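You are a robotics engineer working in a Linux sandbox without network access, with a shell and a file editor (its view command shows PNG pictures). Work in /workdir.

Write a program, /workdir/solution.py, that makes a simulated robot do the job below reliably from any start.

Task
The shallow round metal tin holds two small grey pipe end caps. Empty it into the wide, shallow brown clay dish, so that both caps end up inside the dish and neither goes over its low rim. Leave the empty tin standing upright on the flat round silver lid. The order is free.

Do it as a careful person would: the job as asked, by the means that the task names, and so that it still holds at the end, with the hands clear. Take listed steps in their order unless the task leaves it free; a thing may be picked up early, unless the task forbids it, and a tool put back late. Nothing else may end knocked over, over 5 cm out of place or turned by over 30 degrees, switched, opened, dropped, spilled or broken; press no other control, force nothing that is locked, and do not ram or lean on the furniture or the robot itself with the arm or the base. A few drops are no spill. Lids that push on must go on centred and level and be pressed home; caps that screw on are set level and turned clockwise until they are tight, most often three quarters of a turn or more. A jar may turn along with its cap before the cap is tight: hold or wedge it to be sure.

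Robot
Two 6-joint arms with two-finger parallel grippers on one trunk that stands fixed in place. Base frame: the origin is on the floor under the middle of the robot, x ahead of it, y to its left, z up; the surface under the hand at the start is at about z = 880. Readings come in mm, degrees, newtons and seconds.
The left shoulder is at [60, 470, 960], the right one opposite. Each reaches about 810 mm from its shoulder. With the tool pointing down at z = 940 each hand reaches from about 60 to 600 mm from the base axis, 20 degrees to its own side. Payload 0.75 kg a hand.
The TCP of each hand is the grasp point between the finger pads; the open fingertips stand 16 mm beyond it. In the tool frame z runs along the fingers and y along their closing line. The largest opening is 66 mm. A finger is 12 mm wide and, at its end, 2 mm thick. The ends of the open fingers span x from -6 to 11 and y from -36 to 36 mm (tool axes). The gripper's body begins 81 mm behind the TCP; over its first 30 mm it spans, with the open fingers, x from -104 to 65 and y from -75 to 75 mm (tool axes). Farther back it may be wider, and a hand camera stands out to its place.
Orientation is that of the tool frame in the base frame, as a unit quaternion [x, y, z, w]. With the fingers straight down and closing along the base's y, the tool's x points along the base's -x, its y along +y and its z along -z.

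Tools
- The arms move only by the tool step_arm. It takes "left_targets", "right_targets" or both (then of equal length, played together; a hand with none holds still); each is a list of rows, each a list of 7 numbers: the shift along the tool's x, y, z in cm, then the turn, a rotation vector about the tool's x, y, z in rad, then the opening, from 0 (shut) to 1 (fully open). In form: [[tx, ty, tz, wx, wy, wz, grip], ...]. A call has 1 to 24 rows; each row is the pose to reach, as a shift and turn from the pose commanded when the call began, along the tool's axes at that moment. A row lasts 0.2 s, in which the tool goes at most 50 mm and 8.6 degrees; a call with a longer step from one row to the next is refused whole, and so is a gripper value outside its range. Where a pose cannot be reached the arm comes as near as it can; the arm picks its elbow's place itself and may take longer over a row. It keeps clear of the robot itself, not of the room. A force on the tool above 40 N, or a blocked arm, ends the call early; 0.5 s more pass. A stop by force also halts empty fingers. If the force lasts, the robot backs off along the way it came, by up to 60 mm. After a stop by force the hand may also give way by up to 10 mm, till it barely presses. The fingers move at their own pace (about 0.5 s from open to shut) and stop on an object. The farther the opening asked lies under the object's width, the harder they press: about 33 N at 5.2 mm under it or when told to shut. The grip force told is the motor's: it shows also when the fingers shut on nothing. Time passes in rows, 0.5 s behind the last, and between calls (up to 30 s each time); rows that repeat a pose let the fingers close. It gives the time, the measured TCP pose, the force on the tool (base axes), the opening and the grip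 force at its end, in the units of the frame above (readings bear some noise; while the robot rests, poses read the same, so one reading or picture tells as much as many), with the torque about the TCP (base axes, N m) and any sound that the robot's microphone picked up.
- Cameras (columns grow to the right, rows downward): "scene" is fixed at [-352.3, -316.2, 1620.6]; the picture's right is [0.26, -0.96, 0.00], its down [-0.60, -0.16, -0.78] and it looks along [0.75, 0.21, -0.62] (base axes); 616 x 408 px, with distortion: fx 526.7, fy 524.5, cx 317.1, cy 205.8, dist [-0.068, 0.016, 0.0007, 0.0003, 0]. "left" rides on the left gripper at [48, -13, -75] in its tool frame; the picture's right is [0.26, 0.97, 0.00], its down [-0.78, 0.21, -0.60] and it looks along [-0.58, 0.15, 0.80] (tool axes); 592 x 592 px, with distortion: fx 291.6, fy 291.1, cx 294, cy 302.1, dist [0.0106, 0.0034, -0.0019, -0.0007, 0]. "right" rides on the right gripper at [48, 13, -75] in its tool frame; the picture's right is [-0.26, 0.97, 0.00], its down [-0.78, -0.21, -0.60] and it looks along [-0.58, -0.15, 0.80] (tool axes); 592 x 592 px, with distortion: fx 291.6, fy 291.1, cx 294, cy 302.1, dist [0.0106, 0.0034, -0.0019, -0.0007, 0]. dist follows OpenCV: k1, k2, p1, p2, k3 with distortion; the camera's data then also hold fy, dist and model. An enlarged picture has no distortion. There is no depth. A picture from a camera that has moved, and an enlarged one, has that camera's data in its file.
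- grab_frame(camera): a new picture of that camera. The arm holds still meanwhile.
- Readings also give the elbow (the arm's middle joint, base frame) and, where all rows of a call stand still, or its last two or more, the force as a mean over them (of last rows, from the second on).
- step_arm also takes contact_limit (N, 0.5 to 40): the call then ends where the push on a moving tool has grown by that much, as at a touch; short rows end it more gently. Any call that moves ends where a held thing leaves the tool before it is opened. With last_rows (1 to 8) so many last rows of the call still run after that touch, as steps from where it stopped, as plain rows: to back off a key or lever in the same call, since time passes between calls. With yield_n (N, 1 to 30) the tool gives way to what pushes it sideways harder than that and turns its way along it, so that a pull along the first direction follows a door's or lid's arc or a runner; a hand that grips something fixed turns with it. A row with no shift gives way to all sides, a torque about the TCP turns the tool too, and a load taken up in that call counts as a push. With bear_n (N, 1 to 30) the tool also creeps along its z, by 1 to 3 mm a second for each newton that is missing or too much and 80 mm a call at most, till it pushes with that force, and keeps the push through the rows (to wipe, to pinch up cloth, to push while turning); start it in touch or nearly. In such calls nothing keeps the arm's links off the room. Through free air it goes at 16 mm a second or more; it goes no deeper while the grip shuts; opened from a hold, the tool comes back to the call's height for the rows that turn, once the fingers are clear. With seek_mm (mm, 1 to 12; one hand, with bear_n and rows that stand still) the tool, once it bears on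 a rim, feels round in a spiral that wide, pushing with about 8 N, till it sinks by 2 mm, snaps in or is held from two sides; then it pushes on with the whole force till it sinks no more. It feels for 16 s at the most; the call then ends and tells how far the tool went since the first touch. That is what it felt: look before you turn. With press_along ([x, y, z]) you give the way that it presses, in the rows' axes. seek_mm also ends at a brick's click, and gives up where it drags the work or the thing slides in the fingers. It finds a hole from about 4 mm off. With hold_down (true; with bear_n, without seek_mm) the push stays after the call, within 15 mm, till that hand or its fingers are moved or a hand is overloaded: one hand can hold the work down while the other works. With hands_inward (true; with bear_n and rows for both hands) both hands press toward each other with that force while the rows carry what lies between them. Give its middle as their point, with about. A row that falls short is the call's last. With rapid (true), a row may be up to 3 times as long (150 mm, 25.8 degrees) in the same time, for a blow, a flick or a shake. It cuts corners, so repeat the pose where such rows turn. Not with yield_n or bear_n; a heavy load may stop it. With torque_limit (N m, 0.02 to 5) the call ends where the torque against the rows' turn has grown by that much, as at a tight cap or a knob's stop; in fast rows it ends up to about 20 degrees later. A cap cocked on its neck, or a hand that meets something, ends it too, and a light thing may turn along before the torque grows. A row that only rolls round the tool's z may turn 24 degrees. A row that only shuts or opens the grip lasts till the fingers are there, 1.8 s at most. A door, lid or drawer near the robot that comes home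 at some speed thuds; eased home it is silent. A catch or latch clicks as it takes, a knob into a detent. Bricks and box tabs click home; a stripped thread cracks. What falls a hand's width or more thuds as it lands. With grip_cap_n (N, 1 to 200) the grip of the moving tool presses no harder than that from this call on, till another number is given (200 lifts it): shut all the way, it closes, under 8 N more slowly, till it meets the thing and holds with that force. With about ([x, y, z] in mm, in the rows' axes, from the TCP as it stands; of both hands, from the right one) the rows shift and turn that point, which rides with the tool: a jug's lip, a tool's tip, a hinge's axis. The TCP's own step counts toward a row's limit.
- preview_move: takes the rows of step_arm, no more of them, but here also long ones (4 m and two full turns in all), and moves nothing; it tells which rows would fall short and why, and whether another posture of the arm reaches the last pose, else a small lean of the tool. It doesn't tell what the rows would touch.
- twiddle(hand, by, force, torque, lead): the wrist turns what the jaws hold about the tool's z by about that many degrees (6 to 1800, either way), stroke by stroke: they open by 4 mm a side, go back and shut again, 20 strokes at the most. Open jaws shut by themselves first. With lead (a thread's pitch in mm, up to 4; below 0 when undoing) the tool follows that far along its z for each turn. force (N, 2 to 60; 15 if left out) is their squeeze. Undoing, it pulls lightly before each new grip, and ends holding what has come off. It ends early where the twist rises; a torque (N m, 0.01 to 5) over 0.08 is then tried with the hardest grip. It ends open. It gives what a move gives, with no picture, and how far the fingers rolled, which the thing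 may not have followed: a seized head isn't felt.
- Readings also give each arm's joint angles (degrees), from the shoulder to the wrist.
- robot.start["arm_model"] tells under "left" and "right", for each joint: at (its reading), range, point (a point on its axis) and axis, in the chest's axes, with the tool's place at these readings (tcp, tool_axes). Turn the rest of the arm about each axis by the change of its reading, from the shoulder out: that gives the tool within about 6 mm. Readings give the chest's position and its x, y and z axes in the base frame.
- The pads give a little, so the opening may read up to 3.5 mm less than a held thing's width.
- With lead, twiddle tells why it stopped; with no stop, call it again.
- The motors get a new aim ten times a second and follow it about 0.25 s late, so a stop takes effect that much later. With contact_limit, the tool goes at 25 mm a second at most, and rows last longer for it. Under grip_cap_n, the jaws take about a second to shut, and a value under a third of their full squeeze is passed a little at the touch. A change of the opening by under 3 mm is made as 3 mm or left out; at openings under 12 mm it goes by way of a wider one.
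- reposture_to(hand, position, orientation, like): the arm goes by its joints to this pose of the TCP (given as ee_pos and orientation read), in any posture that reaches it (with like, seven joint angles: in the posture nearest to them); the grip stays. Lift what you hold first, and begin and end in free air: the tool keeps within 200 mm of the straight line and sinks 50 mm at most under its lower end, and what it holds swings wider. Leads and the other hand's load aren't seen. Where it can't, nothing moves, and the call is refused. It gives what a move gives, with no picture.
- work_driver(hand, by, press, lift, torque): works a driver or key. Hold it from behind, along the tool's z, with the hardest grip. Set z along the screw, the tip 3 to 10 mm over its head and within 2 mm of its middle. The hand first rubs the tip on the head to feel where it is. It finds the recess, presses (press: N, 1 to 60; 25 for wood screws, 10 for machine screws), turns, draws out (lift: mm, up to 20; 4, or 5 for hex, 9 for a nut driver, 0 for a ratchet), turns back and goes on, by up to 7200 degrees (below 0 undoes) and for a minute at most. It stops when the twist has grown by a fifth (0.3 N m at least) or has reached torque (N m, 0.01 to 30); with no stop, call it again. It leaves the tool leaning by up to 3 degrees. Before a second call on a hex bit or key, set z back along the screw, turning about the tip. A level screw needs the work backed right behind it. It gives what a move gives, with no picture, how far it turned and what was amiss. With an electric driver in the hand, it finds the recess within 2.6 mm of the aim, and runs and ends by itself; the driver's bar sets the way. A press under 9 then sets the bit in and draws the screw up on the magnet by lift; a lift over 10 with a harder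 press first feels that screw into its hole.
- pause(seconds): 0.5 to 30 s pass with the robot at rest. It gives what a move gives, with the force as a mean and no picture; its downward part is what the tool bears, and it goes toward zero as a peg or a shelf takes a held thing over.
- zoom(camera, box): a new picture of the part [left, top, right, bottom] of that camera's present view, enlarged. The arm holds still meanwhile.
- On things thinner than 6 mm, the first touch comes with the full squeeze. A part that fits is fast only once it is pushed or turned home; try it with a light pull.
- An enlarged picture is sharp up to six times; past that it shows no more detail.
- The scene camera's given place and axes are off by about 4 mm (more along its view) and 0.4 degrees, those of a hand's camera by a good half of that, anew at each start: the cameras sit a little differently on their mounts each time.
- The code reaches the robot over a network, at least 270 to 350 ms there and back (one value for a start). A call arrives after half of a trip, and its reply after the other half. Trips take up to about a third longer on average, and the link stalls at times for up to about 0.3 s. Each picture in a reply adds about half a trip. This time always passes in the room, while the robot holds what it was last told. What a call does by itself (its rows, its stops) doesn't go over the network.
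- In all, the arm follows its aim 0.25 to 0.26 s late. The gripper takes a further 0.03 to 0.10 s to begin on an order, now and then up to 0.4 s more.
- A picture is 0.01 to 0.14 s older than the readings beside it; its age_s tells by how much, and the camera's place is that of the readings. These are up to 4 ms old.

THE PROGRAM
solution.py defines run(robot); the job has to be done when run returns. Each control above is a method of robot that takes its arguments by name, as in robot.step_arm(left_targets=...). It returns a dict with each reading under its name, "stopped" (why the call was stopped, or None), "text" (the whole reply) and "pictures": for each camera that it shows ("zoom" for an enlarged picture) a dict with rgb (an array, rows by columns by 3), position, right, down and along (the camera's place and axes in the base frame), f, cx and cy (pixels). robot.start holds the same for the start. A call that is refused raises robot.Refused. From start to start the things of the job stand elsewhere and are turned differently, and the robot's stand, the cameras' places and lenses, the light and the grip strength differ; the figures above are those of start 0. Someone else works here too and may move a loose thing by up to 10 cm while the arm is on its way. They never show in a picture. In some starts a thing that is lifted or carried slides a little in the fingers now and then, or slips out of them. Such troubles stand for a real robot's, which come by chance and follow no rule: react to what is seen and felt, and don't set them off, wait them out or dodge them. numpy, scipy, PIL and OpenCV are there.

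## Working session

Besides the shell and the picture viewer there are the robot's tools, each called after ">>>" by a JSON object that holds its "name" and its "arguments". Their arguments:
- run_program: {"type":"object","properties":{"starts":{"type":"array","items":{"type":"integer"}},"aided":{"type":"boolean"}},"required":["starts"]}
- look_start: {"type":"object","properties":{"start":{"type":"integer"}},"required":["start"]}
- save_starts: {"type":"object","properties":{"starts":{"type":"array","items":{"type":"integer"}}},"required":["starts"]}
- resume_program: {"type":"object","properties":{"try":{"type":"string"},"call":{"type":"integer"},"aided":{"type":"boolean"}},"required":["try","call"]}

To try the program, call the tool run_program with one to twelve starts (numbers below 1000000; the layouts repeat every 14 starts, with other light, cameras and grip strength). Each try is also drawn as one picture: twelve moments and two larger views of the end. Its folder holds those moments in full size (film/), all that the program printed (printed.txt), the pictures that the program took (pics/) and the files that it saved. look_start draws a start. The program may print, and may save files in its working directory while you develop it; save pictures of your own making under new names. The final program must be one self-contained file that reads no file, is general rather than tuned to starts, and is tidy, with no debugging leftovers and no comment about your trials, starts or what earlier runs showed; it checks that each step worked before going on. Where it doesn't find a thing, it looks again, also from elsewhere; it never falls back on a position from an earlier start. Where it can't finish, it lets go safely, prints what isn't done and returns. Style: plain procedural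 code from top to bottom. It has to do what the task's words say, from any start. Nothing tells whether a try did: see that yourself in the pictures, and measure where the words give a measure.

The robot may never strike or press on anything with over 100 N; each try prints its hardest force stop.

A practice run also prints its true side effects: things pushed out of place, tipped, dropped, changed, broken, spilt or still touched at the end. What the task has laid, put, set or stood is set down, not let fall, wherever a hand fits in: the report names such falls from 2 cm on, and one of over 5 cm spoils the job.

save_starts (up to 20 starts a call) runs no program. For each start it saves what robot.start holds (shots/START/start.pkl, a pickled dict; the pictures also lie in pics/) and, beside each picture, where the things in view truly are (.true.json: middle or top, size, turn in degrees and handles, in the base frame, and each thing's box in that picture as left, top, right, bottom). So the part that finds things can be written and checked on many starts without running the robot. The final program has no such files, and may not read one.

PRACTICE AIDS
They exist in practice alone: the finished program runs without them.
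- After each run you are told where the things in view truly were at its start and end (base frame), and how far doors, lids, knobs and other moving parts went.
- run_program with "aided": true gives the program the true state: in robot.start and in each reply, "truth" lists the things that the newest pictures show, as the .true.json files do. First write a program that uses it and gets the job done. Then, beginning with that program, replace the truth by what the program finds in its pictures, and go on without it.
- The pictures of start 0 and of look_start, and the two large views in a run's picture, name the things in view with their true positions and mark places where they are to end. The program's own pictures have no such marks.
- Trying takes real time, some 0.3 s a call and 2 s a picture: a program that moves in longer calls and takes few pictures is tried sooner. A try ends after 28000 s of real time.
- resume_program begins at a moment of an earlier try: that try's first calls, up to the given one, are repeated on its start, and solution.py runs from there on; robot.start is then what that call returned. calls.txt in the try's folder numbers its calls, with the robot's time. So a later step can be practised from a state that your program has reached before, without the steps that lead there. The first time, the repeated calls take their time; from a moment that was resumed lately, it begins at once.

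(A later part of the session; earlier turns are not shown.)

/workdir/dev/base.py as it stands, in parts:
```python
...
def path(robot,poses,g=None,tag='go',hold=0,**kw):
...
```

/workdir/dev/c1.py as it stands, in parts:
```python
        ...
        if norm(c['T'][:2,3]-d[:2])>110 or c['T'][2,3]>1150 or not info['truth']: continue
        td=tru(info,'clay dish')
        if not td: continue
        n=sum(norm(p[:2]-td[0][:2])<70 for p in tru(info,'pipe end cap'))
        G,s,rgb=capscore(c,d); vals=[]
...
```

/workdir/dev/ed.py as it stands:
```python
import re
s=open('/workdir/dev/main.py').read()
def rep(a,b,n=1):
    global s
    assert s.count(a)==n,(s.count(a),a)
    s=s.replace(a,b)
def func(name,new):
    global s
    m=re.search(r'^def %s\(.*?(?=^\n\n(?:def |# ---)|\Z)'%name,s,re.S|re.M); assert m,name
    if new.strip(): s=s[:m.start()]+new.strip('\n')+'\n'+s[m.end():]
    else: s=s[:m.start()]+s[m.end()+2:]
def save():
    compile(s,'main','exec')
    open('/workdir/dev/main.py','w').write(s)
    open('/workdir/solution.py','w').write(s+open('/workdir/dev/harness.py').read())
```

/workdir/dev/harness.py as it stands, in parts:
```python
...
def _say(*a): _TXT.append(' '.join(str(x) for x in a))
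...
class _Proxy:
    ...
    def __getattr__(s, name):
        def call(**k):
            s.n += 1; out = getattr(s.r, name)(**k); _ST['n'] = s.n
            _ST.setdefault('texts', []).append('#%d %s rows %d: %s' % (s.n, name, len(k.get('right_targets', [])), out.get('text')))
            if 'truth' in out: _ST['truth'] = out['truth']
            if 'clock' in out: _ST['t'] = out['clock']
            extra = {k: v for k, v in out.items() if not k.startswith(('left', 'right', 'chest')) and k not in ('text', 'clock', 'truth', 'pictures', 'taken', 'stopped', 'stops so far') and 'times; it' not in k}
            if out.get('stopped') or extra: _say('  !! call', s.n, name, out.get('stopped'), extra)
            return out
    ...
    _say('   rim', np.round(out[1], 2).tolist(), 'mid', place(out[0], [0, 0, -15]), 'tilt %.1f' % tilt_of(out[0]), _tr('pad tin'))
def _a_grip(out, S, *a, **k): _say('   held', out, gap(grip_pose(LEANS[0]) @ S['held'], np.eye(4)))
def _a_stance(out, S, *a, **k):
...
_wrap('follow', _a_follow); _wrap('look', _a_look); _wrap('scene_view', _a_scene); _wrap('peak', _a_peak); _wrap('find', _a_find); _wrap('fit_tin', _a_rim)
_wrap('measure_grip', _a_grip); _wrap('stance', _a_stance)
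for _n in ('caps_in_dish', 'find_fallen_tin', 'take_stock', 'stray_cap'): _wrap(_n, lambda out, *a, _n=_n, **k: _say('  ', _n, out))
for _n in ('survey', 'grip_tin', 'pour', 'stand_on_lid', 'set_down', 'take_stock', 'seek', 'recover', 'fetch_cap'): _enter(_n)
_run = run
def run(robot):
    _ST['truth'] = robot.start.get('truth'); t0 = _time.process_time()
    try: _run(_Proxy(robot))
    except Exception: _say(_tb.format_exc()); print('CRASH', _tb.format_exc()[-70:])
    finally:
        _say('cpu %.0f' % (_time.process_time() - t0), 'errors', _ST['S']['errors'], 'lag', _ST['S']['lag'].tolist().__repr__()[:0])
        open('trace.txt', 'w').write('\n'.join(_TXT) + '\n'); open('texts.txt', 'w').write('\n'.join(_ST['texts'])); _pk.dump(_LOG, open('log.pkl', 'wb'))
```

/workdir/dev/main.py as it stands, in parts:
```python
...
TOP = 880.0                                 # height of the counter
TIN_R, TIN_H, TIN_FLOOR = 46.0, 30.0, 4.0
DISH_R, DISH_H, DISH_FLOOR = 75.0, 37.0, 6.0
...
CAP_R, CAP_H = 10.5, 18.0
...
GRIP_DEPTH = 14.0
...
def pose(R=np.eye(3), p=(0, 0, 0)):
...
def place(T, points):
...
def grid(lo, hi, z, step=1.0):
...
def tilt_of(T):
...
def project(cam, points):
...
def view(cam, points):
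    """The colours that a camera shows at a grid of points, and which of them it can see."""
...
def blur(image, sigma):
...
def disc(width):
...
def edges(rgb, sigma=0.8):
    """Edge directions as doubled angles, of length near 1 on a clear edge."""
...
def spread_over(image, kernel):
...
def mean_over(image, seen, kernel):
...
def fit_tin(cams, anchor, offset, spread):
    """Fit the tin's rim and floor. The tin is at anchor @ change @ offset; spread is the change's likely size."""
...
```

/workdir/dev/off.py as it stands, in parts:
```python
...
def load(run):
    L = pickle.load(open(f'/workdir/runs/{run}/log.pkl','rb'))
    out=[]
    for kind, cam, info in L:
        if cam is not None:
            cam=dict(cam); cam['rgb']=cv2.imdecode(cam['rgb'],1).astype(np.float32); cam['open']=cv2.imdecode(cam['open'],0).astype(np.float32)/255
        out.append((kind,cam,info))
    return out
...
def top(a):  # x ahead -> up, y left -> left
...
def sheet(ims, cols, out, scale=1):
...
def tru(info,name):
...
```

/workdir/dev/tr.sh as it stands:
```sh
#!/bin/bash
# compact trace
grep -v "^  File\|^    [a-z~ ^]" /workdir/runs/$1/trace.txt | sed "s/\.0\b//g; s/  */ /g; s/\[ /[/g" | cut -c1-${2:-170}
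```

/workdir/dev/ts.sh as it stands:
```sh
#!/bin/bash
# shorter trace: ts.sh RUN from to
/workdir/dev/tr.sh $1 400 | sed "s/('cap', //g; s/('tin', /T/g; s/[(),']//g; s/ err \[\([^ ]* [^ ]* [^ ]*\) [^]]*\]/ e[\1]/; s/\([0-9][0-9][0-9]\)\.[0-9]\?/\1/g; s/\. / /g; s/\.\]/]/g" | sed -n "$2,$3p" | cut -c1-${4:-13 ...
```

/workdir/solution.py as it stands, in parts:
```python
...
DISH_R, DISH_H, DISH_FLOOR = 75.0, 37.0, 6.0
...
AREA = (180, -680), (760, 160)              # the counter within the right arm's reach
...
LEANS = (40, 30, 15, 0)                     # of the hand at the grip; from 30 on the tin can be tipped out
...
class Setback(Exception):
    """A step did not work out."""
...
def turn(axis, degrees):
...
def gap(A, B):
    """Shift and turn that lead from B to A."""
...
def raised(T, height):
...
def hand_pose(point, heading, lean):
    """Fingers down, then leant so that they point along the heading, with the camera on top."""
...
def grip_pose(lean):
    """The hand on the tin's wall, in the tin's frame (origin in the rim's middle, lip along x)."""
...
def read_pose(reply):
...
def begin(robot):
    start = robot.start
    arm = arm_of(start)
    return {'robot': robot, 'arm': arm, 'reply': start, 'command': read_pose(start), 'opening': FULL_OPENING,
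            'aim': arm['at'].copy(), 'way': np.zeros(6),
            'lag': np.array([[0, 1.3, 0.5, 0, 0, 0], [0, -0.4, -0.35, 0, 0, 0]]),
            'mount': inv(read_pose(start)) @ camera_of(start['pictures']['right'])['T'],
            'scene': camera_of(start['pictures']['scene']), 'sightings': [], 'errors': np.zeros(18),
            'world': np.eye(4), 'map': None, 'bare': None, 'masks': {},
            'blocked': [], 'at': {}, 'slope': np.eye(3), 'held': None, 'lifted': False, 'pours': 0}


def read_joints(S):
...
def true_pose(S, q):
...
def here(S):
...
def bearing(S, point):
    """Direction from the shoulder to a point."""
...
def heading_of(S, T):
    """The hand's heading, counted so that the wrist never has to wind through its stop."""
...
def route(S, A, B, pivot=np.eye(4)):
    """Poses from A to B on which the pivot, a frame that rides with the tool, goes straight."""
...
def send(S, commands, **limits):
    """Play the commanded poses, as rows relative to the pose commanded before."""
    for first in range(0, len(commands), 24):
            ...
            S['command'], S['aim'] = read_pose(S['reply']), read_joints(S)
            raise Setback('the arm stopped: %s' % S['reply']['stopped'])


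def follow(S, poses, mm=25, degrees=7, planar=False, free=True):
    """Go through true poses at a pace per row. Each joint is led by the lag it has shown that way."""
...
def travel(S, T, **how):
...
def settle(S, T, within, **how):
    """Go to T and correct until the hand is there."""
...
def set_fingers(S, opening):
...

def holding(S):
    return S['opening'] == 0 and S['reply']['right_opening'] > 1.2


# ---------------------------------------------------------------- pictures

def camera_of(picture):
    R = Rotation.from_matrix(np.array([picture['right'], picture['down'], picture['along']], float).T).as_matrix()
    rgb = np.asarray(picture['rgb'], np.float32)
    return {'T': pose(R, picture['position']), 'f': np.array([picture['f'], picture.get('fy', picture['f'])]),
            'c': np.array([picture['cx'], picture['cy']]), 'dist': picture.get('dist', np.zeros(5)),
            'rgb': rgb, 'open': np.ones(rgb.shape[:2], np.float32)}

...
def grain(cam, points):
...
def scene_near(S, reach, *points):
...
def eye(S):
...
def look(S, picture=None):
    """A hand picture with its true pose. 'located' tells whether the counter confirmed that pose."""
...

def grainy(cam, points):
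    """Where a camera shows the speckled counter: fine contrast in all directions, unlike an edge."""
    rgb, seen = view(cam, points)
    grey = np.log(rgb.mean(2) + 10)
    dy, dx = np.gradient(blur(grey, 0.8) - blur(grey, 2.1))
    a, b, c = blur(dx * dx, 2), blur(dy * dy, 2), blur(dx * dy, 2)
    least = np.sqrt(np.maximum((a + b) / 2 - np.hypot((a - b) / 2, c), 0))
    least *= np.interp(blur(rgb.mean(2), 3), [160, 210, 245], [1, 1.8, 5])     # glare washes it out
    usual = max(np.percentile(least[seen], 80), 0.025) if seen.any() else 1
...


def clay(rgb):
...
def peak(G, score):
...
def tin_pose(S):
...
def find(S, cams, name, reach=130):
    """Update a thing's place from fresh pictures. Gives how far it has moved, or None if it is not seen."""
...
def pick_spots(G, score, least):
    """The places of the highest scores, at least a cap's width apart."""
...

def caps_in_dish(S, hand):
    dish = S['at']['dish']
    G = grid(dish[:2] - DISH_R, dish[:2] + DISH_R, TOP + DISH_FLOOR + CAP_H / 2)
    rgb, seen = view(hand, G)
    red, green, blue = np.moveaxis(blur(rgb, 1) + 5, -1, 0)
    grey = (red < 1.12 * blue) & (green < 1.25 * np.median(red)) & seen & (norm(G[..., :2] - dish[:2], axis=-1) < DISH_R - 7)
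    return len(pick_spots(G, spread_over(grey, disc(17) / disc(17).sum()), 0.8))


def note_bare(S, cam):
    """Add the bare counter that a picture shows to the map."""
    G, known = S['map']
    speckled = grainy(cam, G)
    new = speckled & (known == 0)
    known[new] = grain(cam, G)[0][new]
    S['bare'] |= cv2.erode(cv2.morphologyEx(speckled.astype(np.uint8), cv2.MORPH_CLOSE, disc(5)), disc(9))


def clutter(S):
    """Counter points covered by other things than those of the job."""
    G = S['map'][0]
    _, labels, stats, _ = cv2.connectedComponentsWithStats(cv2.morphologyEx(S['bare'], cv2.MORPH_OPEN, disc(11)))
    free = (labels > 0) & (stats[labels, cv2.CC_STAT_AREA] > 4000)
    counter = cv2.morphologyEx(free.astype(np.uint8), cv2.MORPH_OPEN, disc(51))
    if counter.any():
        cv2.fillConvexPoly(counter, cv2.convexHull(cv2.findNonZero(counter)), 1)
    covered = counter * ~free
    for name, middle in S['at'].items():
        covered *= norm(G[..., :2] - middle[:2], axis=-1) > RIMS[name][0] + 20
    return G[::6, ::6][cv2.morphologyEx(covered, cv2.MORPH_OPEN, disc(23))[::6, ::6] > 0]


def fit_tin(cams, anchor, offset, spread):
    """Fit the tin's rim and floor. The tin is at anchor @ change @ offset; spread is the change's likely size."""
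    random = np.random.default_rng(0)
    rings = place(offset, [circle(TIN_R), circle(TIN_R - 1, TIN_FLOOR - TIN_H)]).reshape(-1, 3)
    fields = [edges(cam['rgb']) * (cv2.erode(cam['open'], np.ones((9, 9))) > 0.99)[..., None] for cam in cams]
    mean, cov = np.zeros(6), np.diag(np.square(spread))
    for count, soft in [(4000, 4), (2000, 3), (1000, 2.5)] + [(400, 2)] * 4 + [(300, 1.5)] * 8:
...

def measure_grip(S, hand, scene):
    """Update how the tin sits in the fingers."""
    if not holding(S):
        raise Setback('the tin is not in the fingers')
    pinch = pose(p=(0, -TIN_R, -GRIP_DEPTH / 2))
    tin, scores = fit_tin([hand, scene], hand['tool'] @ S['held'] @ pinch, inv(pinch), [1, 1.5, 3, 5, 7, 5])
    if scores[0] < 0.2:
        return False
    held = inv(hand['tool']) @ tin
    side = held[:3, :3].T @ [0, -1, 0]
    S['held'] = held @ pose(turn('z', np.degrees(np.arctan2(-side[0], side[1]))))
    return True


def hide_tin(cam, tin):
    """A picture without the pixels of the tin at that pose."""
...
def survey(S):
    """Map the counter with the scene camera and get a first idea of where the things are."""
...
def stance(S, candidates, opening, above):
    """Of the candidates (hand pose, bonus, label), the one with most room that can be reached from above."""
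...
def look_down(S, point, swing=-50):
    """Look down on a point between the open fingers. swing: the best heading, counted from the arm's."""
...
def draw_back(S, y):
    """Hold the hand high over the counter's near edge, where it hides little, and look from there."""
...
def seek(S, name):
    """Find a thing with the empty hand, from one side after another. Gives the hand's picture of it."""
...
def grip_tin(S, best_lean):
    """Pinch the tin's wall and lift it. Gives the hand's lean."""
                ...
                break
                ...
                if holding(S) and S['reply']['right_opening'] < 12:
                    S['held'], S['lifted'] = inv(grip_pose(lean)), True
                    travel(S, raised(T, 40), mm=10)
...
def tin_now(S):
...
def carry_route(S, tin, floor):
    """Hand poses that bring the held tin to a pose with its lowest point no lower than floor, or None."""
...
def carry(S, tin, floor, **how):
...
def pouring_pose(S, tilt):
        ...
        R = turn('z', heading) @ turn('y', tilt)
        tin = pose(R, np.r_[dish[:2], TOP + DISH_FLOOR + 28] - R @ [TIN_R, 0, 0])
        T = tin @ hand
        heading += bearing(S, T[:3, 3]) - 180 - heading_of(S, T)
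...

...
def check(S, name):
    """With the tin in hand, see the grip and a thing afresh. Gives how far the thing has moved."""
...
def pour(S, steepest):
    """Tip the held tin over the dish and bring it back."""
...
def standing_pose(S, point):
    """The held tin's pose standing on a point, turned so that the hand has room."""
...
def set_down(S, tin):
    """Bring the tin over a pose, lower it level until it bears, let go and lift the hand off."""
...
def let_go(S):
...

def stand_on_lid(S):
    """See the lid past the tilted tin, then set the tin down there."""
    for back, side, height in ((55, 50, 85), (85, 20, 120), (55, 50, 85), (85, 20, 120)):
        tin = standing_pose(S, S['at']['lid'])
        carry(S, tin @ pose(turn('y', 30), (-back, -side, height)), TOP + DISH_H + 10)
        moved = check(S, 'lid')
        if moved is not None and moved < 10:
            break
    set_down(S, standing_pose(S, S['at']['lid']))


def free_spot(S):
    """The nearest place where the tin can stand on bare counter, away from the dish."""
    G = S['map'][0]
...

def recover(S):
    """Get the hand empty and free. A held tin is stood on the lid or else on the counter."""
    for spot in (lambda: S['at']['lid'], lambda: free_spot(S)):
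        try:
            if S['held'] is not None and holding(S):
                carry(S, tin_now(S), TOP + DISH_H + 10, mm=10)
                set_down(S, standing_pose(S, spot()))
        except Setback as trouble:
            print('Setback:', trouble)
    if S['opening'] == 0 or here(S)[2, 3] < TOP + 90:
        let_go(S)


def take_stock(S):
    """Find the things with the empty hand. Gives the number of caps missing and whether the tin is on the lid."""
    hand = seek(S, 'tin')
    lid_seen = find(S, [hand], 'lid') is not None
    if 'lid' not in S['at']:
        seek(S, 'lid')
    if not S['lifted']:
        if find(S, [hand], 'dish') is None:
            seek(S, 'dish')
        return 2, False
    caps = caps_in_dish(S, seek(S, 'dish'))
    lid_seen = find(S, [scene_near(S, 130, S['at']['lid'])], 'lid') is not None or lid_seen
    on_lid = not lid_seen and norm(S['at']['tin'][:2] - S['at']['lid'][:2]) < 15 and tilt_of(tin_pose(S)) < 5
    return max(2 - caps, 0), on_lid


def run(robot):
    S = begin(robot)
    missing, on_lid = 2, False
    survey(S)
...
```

View /tmp/v.png

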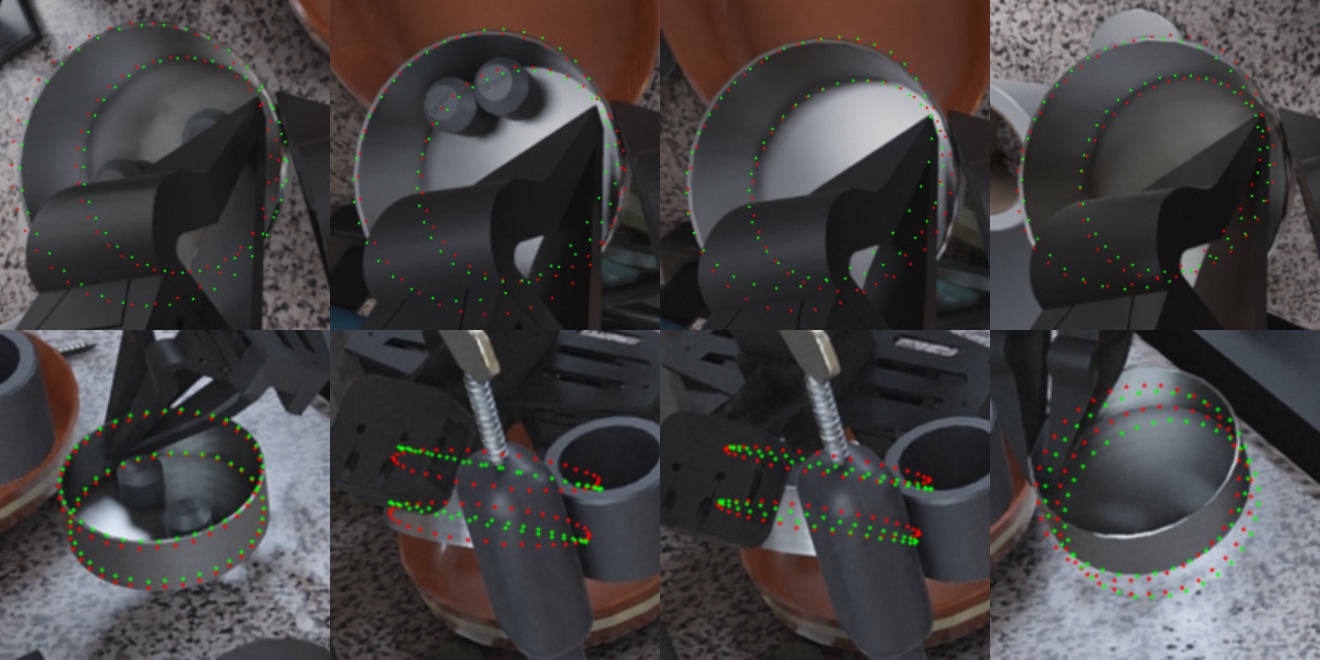

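```bash
cd /workdir
cat > dev/f4.py <<'E'
exec(open('/workdir/dev/off.py').read())
D=[]
for run in sorted(os.listdir('/workdir/runs')):
    if run[:3] not in ('012','013','008') or run in('013_start55','008_start38'): continue
    L=load(run); off=None
    for i,(k,c,info) in enumerate(L):
        if k=='look' and info['held'] is not None and i+1<len(L) and L[i+1][0]=='scene':
            if off is None: off=info['at']['tin']-(0,0,15)-tru(L[1][2],'pad tin')[0] if tru(L[1][2],'pad tin') else None; off=None if off is None else off*[1,1,0]; nominal=info['held']
            t=[t for t in info['truth'] if t['name']=='pad tin']
            if off is None or not t: continue
            if abs(tilt_of(info['held'])-tilt_of(nominal))>21: continue
            sc=L[i+1][1]; px=project(sc,np.array(t[0]['centre'])); x0,y0=np.maximum(px.astype(int)-150,0)
            sc=dict(sc,rgb=sc['rgb'][y0:y0+300,x0:x0+300].astype(np.uint8),open=sc['open'][y0:y0+300,x0:x0+300].copy(),c=sc['c']-(x0,y0))
            D.append((run,i,dict(c,rgb=c['rgb'].astype(np.uint8)),sc,nominal,np.array(t[0]['centre'])+off,t[0]['tilt']))
pickle.dump(D,open('/tmp/held.pkl','wb')); print(len(D))
E
python dev/f4.py; cat > dev/f5.py <<'E'
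exec(open('/workdir/dev/off.py').read())
D=pickle.load(open('/tmp/held.pkl','rb'))
pinch=pose(p=(0,-TIN_R,-GRIP_DEPTH/2))
R={}
for run,i,h,sc,nom,c,tilt in D:
    h=dict(h,rgb=h['rgb'].astype(np.float32)); sc=dict(sc,rgb=sc['rgb'].astype(np.float32))
    for name,cams,spread in eval(sys.argv[1]):
        tin,s=fit_tin(cams,h['tool']@nom@pinch,inv(pinch),spread)
        R.setdefault(name,[]).append([*(place(tin,[0,0,-15])-c),tilt_of(tin)-tilt,s[0],s[-1],tilt])
for k,v in R.items():
    v=np.array(v); e=norm(v[:,:2],axis=1)
    print(k,'mean',v[:,:4].mean(0),'sd',v[:,:4].std(0),'xy p90 %.1f max %.1f'%(np.percentile(e,90),e.max()),'tilt p90 %.1f max %.1f'%(np.percentile(abs(v[:,3]),90),abs(v[:,3]).max()))
    for j in np.argsort(-abs(v[:,3]))[:3]: print('    ',D[j][:2],v[j].round(1))
pickle.dump(R,open('/tmp/R.pkl','wb'))
E
time python dev/f5.py "[('both',[h,sc],[1,1.5,3,5,10,2.5]),('hand',[h],[1,1.5,3,5,10,2.5])]"
```

```text
100
both mean [ 1.04 -0.55 -0.68  1.05] sd [2.12 1.8  2.22 2.31] xy p90 5.0 max 16.7 tilt p90 3.4 max 14.8
     ('013_start56', 12) [-0.9 -7.3 -7.  14.8  0.4  0.2 29. ]
     ('008_start26', 9) [-2.6 -2.4  2.1  8.   0.4  0.2 26. ]
     ('013_start49', 10) [-0.8 -3.2 -3.2  6.6  0.4  0.2 29. ]
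hand mean [ 1.51 -0.13 -1.39  2.41] sd [2.16 2.86 2.37 2.68] xy p90 5.4 max 12.1 tilt p90 5.8 max 9.0
     ('013_start56', 12) [ 0.  -4.4 -1.4  9.   0.4  0.4 29. ]
     ('013_start50', 15) [ 1.1  4.2 -4.5  7.9  0.4  0.4 30. ]
     ('013_start53', 15) [ 1.3  1.6 -0.6  7.4  0.4  0.4 27. ]
real	1m20.233s
user	1m17.094s
sys	0m4.871s
```

```bash
cd /workdir && cat > dev/c2.py <<'E'
exec(open('/workdir/dev/off.py').read())
if not os.path.exists('/tmp/caps.pkl'):
    D=[]
    for run in sorted(os.listdir('/workdir/runs')):
        if run<'007' or not os.path.exists(f'/workdir/runs/{run}/log.pkl') or run[:3] in('009','010'): continue
        L=load(run); k0=0
        for i,(k,c,info) in enumerate(L):
            if k!='look' or info['held'] is not None or not c['located'] or 'dish' not in info['at']: continue
            d=info['at']['dish']; td=tru(info,'clay dish')
            if norm(c['T'][:2,3]-d[:2])>190 or c['T'][2,3]>1200 or not td or k0>4: continue
            k0+=1; D.append((run,i,dict(c,rgb=c['rgb'].astype(np.uint8),open=c['open'].astype(np.float16)),d,[p-td[0]+d for p in tru(info,'pipe end cap') if norm(p[:2]-td[0][:2])<70]))
    pickle.dump(D,open('/tmp/caps.pkl','wb'))
D=pickle.load(open('/tmp/caps.pkl','rb'))
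def capscore(hand,dish,thr):
    G = grid(dish[:2] - DISH_R - 25, dish[:2] + DISH_R + 25, TOP + DISH_FLOOR + CAP_H / 2)
    rgb, seen = view(hand, G)
    r = norm(G[..., :2] - dish[:2], axis=-1)
    inside = seen & (r < DISH_R - 7)
    red, green, blue = np.moveaxis(blur(rgb, 0.7) + 2, -1, 0)
    tint = red - blue * np.median((red / blue)[seen & (r > DISH_R + 12)])
    grey = inside & (tint < thr * np.median(tint[inside])) & (green < 1.1 * np.median(red[inside]))
    sharp = norm(edges(rgb) , axis=-1) > 0.7
    ring = disc(31) - np.pad(disc(15), 8)
    return G, spread_over(grey, disc(17) / disc(17).sum()), mean_over(sharp, inside, 1.0*ring), seen
for thr in (0.08,0.15,0.22):
    T,F=[],[]
    for run,i,c,d,caps in D:
        c=dict(c,rgb=c['rgb'].astype(np.float32),open=c['open'].astype(np.float32))
        G,s,e,seen=capscore(c,d,thr); far=np.ones(s.shape,bool)
        for p in caps:
            r=norm(G[...,:2]-p[:2],axis=-1); far&=r>17
            if seen[r<13].all(): j=np.argmax(s*(r<9)); T.append((s.flat[j],e.flat[j]))
        j=np.argmax(s*far); F.append((s.flat[j],e.flat[j],int(run[-2:].strip('t'))))
    T,F=np.array(T),np.array(F)
    print(thr,len(T),'true lowest',T[np.argsort(T[:,0])[:3]].round(2).tolist(),'edge min %.2f'%T[:,1].min(),'| false highest',F[np.argsort(-F[:,0])[:7]].round(2).tolist())
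E
python dev/c2.py
```

```text
0.08 60 true lowest [[0.85, 0.84], [0.88, 0.86], [0.99, 0.85]] edge min 0.64 | false highest [[0.77, 0.73, 17.0], [0.76, 0.93, 50.0], [0.75, 0.62, 50.0], [0.74, 0.93, 50.0], [0.73, 0.8, 23.0], [0.67, 0.86, 46.0], [0.67, 0.79, 50.0]]
0.15 60 true lowest [[0.86, 0.89], [0.9, 0.86], [0.99, 0.85]] edge min 0.64 | false highest [[0.91, 0.73, 17.0], [0.81, 0.89, 50.0], [0.79, 0.89, 50.0], [0.79, 0.79, 23.0], [0.79, 0.65, 50.0], [0.76, 0.82, 25.0], [0.74, 0.91, 23.0]]
0.22 60 true lowest [[0.89, 0.89], [0.9, 0.86], [1.0, 0.88]] edge min 0.67 | false highest [[0.93, 0.66, 17.0], [0.89, 0.72, 50.0], [0.86, 0.67, 50.0], [0.85, 0.83, 50.0], [0.84, 0.74, 23.0], [0.84, 0.83, 50.0], [0.81, 0.84, 23.0]]
numpy/_core/fromnumeric.py:3860: RuntimeWarning: Mean of empty slice.
  return _methods._mean(a, axis=axis, dtype=dtype,
numpy/_core/_methods.py:144: RuntimeWarning: invalid value encountered in divide
  ret = ret.dtype.type(ret / rcount)
```

```bash
cd /workdir && cat > dev/c3.py <<'E'
exec(open('/workdir/dev/off.py').read())
if not os.path.exists('/tmp/tins.pkl'):
    D=[]
    for run in sorted(os.listdir('/workdir/runs')):
        if run<'011' or not os.path.exists(f'/workdir/runs/{run}/log.pkl'): continue
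        L=load(run); k0=0
        for i,(k,c,info) in enumerate(L):
            if k!='look' or info['held'] is not None or not c['located']: continue
            nxt=next((l[2]['at'] for l in L[i+2:] if 'tin' in l[2]['at']),None); tt=tru(info,'pad tin')
            if nxt is None or not tt or norm(nxt['tin'][:2]-tt[0][:2])>15 or norm(c['T'][:2,3]-tt[0][:2])>110 or not 1090<c['T'][2,3]<1160 or k0>3: continue
            k0+=1; D.append((run,i,dict(c,rgb=c['rgb'].astype(np.uint8),open=c['open'].astype(np.float16)),nxt['tin'],sum(norm(p[:2]-tt[0][:2])<45 for p in tru(info,'pipe end cap'))))
    pickle.dump(D,open('/tmp/tins.pkl','wb'))
D=pickle.load(open('/tmp/tins.pkl','rb'))
def capness(hand,tin):
    flat=grid((-50,-50),(50.5,50.5),TIN_FLOOR+CAP_H/2-TIN_H)
    rgb,seen=view(hand,place(tin,flat))
    r=norm(flat[...,:2],axis=-1)
    logs=blur(np.log(rgb.mean(2)+10),0.7)
    dy,dx=np.gradient(logs)
    ok=seen&(r<39)
    a,b,c=[spread_over(v*ok,disc(27)/disc(27).sum()) for v in (dx*dx,dy*dy,dx*dy)]
    least=np.sqrt(np.maximum((a+b)/2-np.hypot((a-b)/2,c),0))
    return (least*(r<35)).max(),rgb
R={0:[],2:[]}; ims=[]
for run,i,c,t,n in D:
    c=dict(c,rgb=c['rgb'].astype(np.float32),open=c['open'].astype(np.float32))
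    v,rgb=capness(c,pose(p=t)); R[n].append(round(float(v)*100,1)); ims.append((v,top(rgb)))
print(sorted(R[0]),sorted(R[2]))
sheet([i for v,i in sorted(ims,key=lambda a:a[0])],13,'/tmp/v.png')
E
python dev/c3.py
```

```text
[1.0, 1.0, 1.0, 1.0, 1.1, 1.1, 1.1, 1.1, 1.1, 1.1, 1.2, 1.2, 1.3, 1.3, 1.3, 1.3, 1.4, 1.6, 1.9] [4.3, 4.4, 4.4, 4.6, 4.7, 4.7, 4.8, 4.8, 4.9, 4.9, 4.9, 5.0, 5.1, 5.4, 5.5, 5.6, 5.6, 5.8, 5.9, 5.9, 6.0, 6.0, 6.2, 6.6, 6.9, 7.0]
```

View /tmp/v.png

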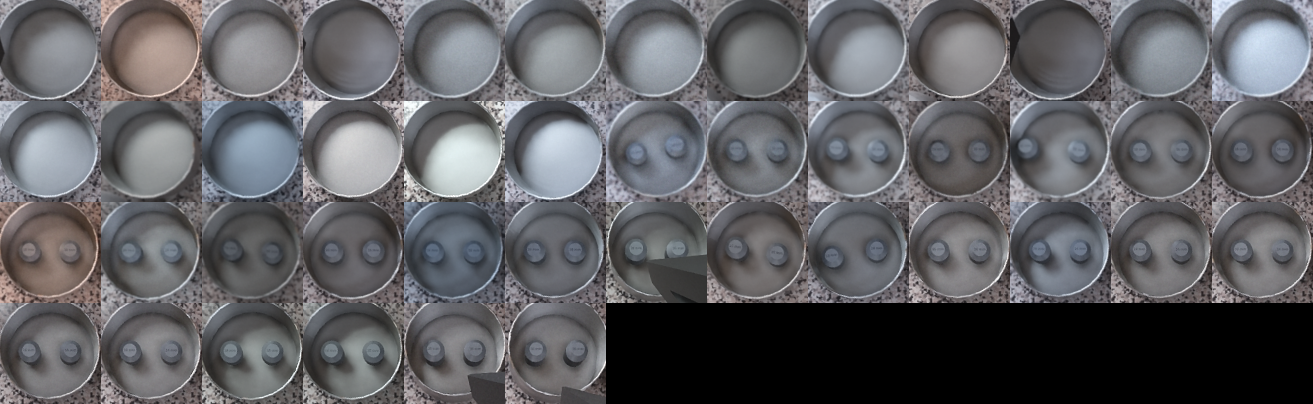

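```bash
cd /workdir && cat > /tmp/p.py <<'E'
exec(open('/workdir/dev/ed.py').read())
rep("'held': None, 'lifted'","'grip': None, 'held': None, 'lifted'")
rep('''            raise Setback('the arm stopped: %s' % S['reply']['stopped'])
''','''            raise Setback('the arm %s' % S['reply']['stopped'])
        if 'out of reach' in S['reply']['text']:
            S['command'], S['aim'] = read_pose(S['reply']), read_joints(S)
            S['reply'] = S['robot'].reposture_to(hand='right', position=S['reply']['right_ee_pos'],
                                                 orientation=S['reply']['right_orientation'],
                                                 like=S['reply']['right_joint angles'])
            raise Setback('the arm fell short')
''')
rep('''def holding(S):
    return S['opening'] == 0 and S['reply']['right_opening'] > 1.2
''','''def holding(S):
    return S['opening'] == 0 and S['reply']['right_opening'] > 1.2


def park_left(robot):
    """Move the idle left hand aside if it is in the right arm's way."""
    x, y, z = robot.start['left_ee_pos']
    if y < 330:
        shift = Rotation.from_quat(robot.start['left_orientation']).inv().apply([min(300 - x, 0), 400 - y, max(1150 - z, 0)])
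        n = int(norm(shift) / 35) + 1
        robot.step_arm(left_targets=[[*map(float, shift / 10 * k / n), 0, 0, 0, 1] for k in range(1, n + 1)])
''')
rep('''def grainy(cam, points):
    """Where a camera shows the speckled counter: fine contrast in all directions, unlike an edge."""
    rgb, seen = view(cam, points)
    grey = np.log(rgb.mean(2) + 10)
    dy, dx = np.gradient(blur(grey, 0.8) - blur(grey, 2.1))
    a, b, c = blur(dx * dx, 2), blur(dy * dy, 2), blur(dx * dy, 2)
    least = np.sqrt(np.maximum((a + b) / 2 - np.hypot((a - b) / 2, c), 0))
''','''def busyness(image, weight, sigma):
    """The contrast in the direction that has least: high on specks and small things, low on a long edge."""
    dy, dx = np.gradient(image) * np.asarray(weight, np.float32)
    a, b, c = blur(dx * dx, sigma), blur(dy * dy, sigma), blur(dx * dy, sigma)
    return np.sqrt(np.maximum((a + b) / 2 - np.hypot((a - b) / 2, c), 0))


def grainy(cam, points):
    """Where a camera shows the speckled counter."""
    rgb, seen = view(cam, points)
    grey = np.log(rgb.mean(2) + 10)
    least = busyness(blur(grey, 0.8) - blur(grey, 2.1), 1, 2)
''')
func('caps_in_dish','''
def caps_in_dish(S, hand):
    dish = S['at']['dish']
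    G = grid(dish[:2] - DISH_R - 25, dish[:2] + DISH_R + 25, TOP + DISH_FLOOR + CAP_H / 2)
    rgb, seen = view(hide_tin(hand, tin_pose(S)), G)
    r = norm(G[..., :2] - dish[:2], axis=-1)
    inside, outside = seen & (r < DISH_R - 7), seen & (r > DISH_R + 12)
    if not (inside.any() and outside.any()):
        return 0
    red, green, blue = np.moveaxis(blur(rgb, 0.7) + 2, -1, 0)
    tint = red - blue * np.median((red / blue)[outside])
    grey = inside & (tint < 0.08 * np.median(tint[inside])) & (green < 1.1 * np.median(red[inside]))
    return len(pick_spots(G, spread_over(grey, disc(17) / disc(17).sum()), 0.8))


def tin_is_empty(S, hand):
    flat = grid((-50, -50), (51, 51), TIN_FLOOR + CAP_H / 2 - TIN_H)
    rgb, seen = view(hand, place(tin_pose(S), flat))
    inside = seen & (norm(flat[..., :2], axis=-1) < TIN_R - 7)
    return busyness(blur(np.log(rgb.mean(2) + 10), 0.7), inside, 7).max() < 0.026


def cap_on_counter(S, hand, near, reach):
    """Where a small grey thing hides grain that the map has, or None."""
    G, known = S['map']
    texture, seen = grain(hide_tin(hand, tin_pose(S)), G)
    rgb, seen = view(hand, G)[0], seen & (S['bare'] > 0) & (known != 0)
    alike = blur(texture * known, 2.5) / np.sqrt(blur(texture ** 2, 2.5) * blur(known ** 2, 2.5) + 1e-6)
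    core, ring = 1.0 * disc(19), 1.0 * (disc(61) - np.pad(disc(41), 10))
    grey = np.log(rgb.mean(2) + 10)
    shade = mean_over(grey, seen, core) - mean_over(grey, seen, ring)
    flat = 1 - mean_over(np.abs(texture), seen, core) / np.maximum(mean_over(np.abs(texture), seen, ring), 0.02)
    score = mean_over(alike, seen, ring) - mean_over(alike, seen, core) + 0.3 * flat.clip(-1, 1)
    score *= (spread_over(seen, core) > 0.7 * core.sum()) & (shade > -0.9) & (shade < 0.3) & ~clay(rgb)
    ground, sure = peak(G, score * (norm(G[..., :2] - near[:2], axis=-1) < reach))
    camera = hand['T'][:3, 3]
    return ground + (camera - ground) * CAP_H / 2 / (camera[2] - TOP) if sure > 0.55 else None
''')
func('measure_grip','''
def measure_grip(S, hand, scene):
    """Update how the tin sits in the fingers."""
    if not holding(S):
        raise Setback('the tin is not in the fingers')
    pinch = pose(p=(0, -TIN_R, -GRIP_DEPTH / 2))
    for cams in ([hand, scene], [hand]):
        tin, scores = fit_tin(cams, hand['tool'] @ S['grip'] @ pinch, inv(pinch), [1, 1.5, 3, 5, 10, 2.5])
        if scores[0] > 0.2 and scores[-1] > 0.25:
            held = inv(hand['tool']) @ tin
            side = held[:3, :3].T @ [0, -1, 0]
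            S['held'] = held @ pose(turn('z', np.degrees(np.arctan2(-side[0], side[1]))))
            return
''')
rep("S['held'], S['lifted'] = inv(grip_pose(lean)), True","S['grip'], S['held'], S['lifted'] = inv(grip_pose(lean)), inv(grip_pose(lean)), True")
rep("        tin = pose(R, np.r_[dish[:2], TOP + DISH_FLOOR + 28] - R @ [TIN_R, 0, 0])\n",
    "        lip = np.r_[dish[:2], TOP + DISH_FLOOR + 28] + turn('z', heading) @ [-12, 0, 0]\n        tin = pose(R, lip - R @ [TIN_R, 0, 0])\n")
func('stand_on_lid','''
def stand_on_lid(S):
    """See the lid past the tilted tin, then set the tin down there."""
    floor = TOP + DISH_H + 10
    for back, side, height in ((55, 50, 85), (85, 20, 110)) * 2:
        tin, tilt = standing_pose(S, S['at']['lid']), np.clip(170 - tilt_of(S['held']), 0, 30)
        ways = (carry_route(S, tin @ pose(turn('y', tilt * k), (-back, -side, height)), floor) for k in (1, 0.5, 0))
        follow(S, next(filter(None, ways), None))
        moved = check(S, 'lid')
        if moved is not None and moved < 10:
            break
    set_down(S, standing_pose(S, S['at']['lid']))
''')
rep('''def free_spot(S):''','''def fetch_cap(S):
    """Search the counter for a spilt cap, pick it up and lay it in the dish. Gives whether one was found."""
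    dish, tin = S['at']['dish'], S['at']['tin']
    for point in (dish, (dish + tin) / 2, dish - (70, 0, 0), tin, (dish + tin) / 2 - (90, 0, 0)):
        cap = cap_on_counter(S, look_down(S, point), point, 220)
        if cap is not None:
            break
    else:
        return False
    hands = [(hand_pose((0, 0, 0), bearing(S, cap) + swing, lean), swing) for swing in range(-170, -9, 10) for lean in (15, 30)]
    T = stance(S, [(pose(p=cap - (0, 0, 5) - H[:3, :3] @ [4, 0, 16]) @ H, -0.03 * abs(swing + 60), None)
                   for H, swing in hands], 44, 70)[0]
    settle(S, raised(T, 70), 5)
    again = cap_on_counter(S, look(S), cap, 25)
    if again is None:
        raise Setback('the cap is not where it seemed to be')
    T, S['opening'] = pose(p=again - cap) @ T, 44
    settle(S, raised(T, 25), 2.5, mm=12)
    travel(S, T, mm=6, free=False)
    set_fingers(S, 0)
    travel(S, raised(T, 65), mm=10)
    if S['reply']['right_opening'] < 12:
        S['blocked'].append(T)
        raise Setback('the cap could not be gripped')
    if find(S, [look(S), scene_near(S, 90, dish)], 'dish') is None:
        seek(S, 'dish')
    T = hand_pose(np.r_[S['at']['dish'][:2], T[2, 3] + DISH_FLOOR + 4], bearing(S, dish) - 50, 180 - tilt_of(T))
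    settle(S, raised(T, 55), 4)
    travel(S, T, mm=8, free=False)
    let_go(S)
    return True


def free_spot(S):''')
rep('''    if find(S, [look(S), scene_near(S, 90, dish)], 'dish') is None:
        seek(S, 'dish')
''','''    find(S, [look(S), scene_near(S, 90, dish)], 'dish')
''')
func('recover','''
def recover(S):
    """Get the hand empty and free. A held tin is stood on the lid or else on the counter."""
    if not holding(S) and S['held'] is not None:
        S['at']['tin'], S['slope'], S['held'] = np.r_[tin_now(S)[:2, 3], TOP + TIN_H + 2], np.eye(3), None
    if S['aim'][4] < 15:                    # the wrist is bent up as for pouring
        now = true_pose(S, S['aim'])
        high = raised(now, 40)
        follow(S, route(S, now, high) + route(S, high, hand_pose(high[:3, 3], heading_of(S, now), 0)), planar=True)
    for spot in (lambda: S['at']['lid'], lambda: free_spot(S)):
        try:
            if S['held'] is not None and holding(S):
                carry(S, tin_now(S), TOP + DISH_H + 10, mm=10)
                set_down(S, standing_pose(S, spot()))
        except Setback as trouble:
            print('Setback:', trouble)
    if S['opening'] == 0 or here(S)[2, 3] < TOP + 90:
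        let_go(S)
''')
func('take_stock','''
def take_stock(S):
    """Find the things with the empty hand. Gives the caps missing in the dish, and whether the tin is empty and on the lid."""
    hand = seek(S, 'tin')
    lid_seen = find(S, [hand], 'lid') is not None
    if 'lid' not in S['at']:
        seek(S, 'lid')
    if not S['lifted']:
        if find(S, [hand], 'dish') is None:
            seek(S, 'dish')
        return 2, False, False
    caps = caps_in_dish(S, seek(S, 'dish'))
    empty = caps >= 2 or S['pours'] > 0 and tin_is_empty(S, hand)
    if empty and caps < 2:
        caps = max(caps, caps_in_dish(S, look_down(S, S['at']['dish'] - (25, 0, 0), -85)))
    lid_seen = find(S, [scene_near(S, 130, S['at']['lid'])], 'lid') is not None or lid_seen
    on_lid = not lid_seen and norm(S['at']['tin'][:2] - S['at']['lid'][:2]) < 15 and tilt_of(tin_pose(S)) < 5
    return max(2 - caps, 0), empty, on_lid
''')
func('run','''
def run(robot):
    S = begin(robot)
    missing, on_lid = 2, False
    park_left(robot)
    survey(S)
    for rounds_left in range(7, -1, -1):
        try:
            recover(S)
            if not S['lifted']:
                draw_back(S, S['at'].get('tin', np.mean(AREA, 0))[1] - 30)
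            missing, empty, on_lid = take_stock(S)
            to_pour = not empty and S['pours'] < 4
            if rounds_left and (to_pour or not on_lid):
                if grip_tin(S, 40 if to_pour else 15) >= 30 and to_pour:
                    pour(S, 126 if S['pours'] else 120)
                stand_on_lid(S)
            elif not (rounds_left and missing and fetch_cap(S)):
                draw_back(S, S['at']['dish'][1] + 100)
                break
        except (Setback, robot.Refused) as trouble:
            print('Setback:', trouble)
    if missing:
        print('Not done: %d of the caps are not in the dish.' % missing)
    if not on_lid:
        print('Not done: the tin does not stand on the lid.')
''')
h=open('/workdir/dev/harness.py').read()
h=h.replace("            if 'truth' in out:","            for l in out.get('text', '').split('\\n'):\n                if 'leant' in l or 'out of reach' in l: _say('  !! call', s.n, l); print('!!', s.n, l[:70])\n            if 'truth' in out:")
h=h.replace("'take_stock', 'stray_cap')","'take_stock', 'tin_is_empty', 'cap_on_counter')").replace("_say('   held', out, gap(grip_pose(LEANS[0]) @ S['held'], np.eye(4)))","_say('   held', gap(inv(S['grip']) @ S['held'], np.eye(4)))")
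open('/workdir/dev/harness.py','w').write(h)
save()
E
python /tmp/p.py && cat > dev/c4.py <<'E'
exec(open('/workdir/dev/off.py').read())
R={0:[],2:[]}
for run,i,c,t,n in pickle.load(open('/tmp/tins.pkl','rb')):
    c=dict(c,rgb=c['rgb'].astype(np.float32),open=c['open'].astype(np.float32))
    flat = grid((-50, -50), (51, 51), TIN_FLOOR + CAP_H / 2 - TIN_H)
    rgb, seen = view(c, place(pose(p=t), flat))
    inside = seen & (norm(flat[..., :2], axis=-1) < TIN_R - 7)
    R[n].append(round(float(busyness(blur(np.log(rgb.mean(2) + 10), 0.7), inside, 7).max())*100,1))
print(sorted(R[0])[-4:],sorted(R[2])[:4])
E
python dev/c4.py
cp solution.py /tmp/base.py; echo "GRIP_FORCE = 20.0" >> solution.py
```

```text
[1.3, 1.4, 1.5, 1.8] [4.0, 4.1, 4.2, 4.2]
```

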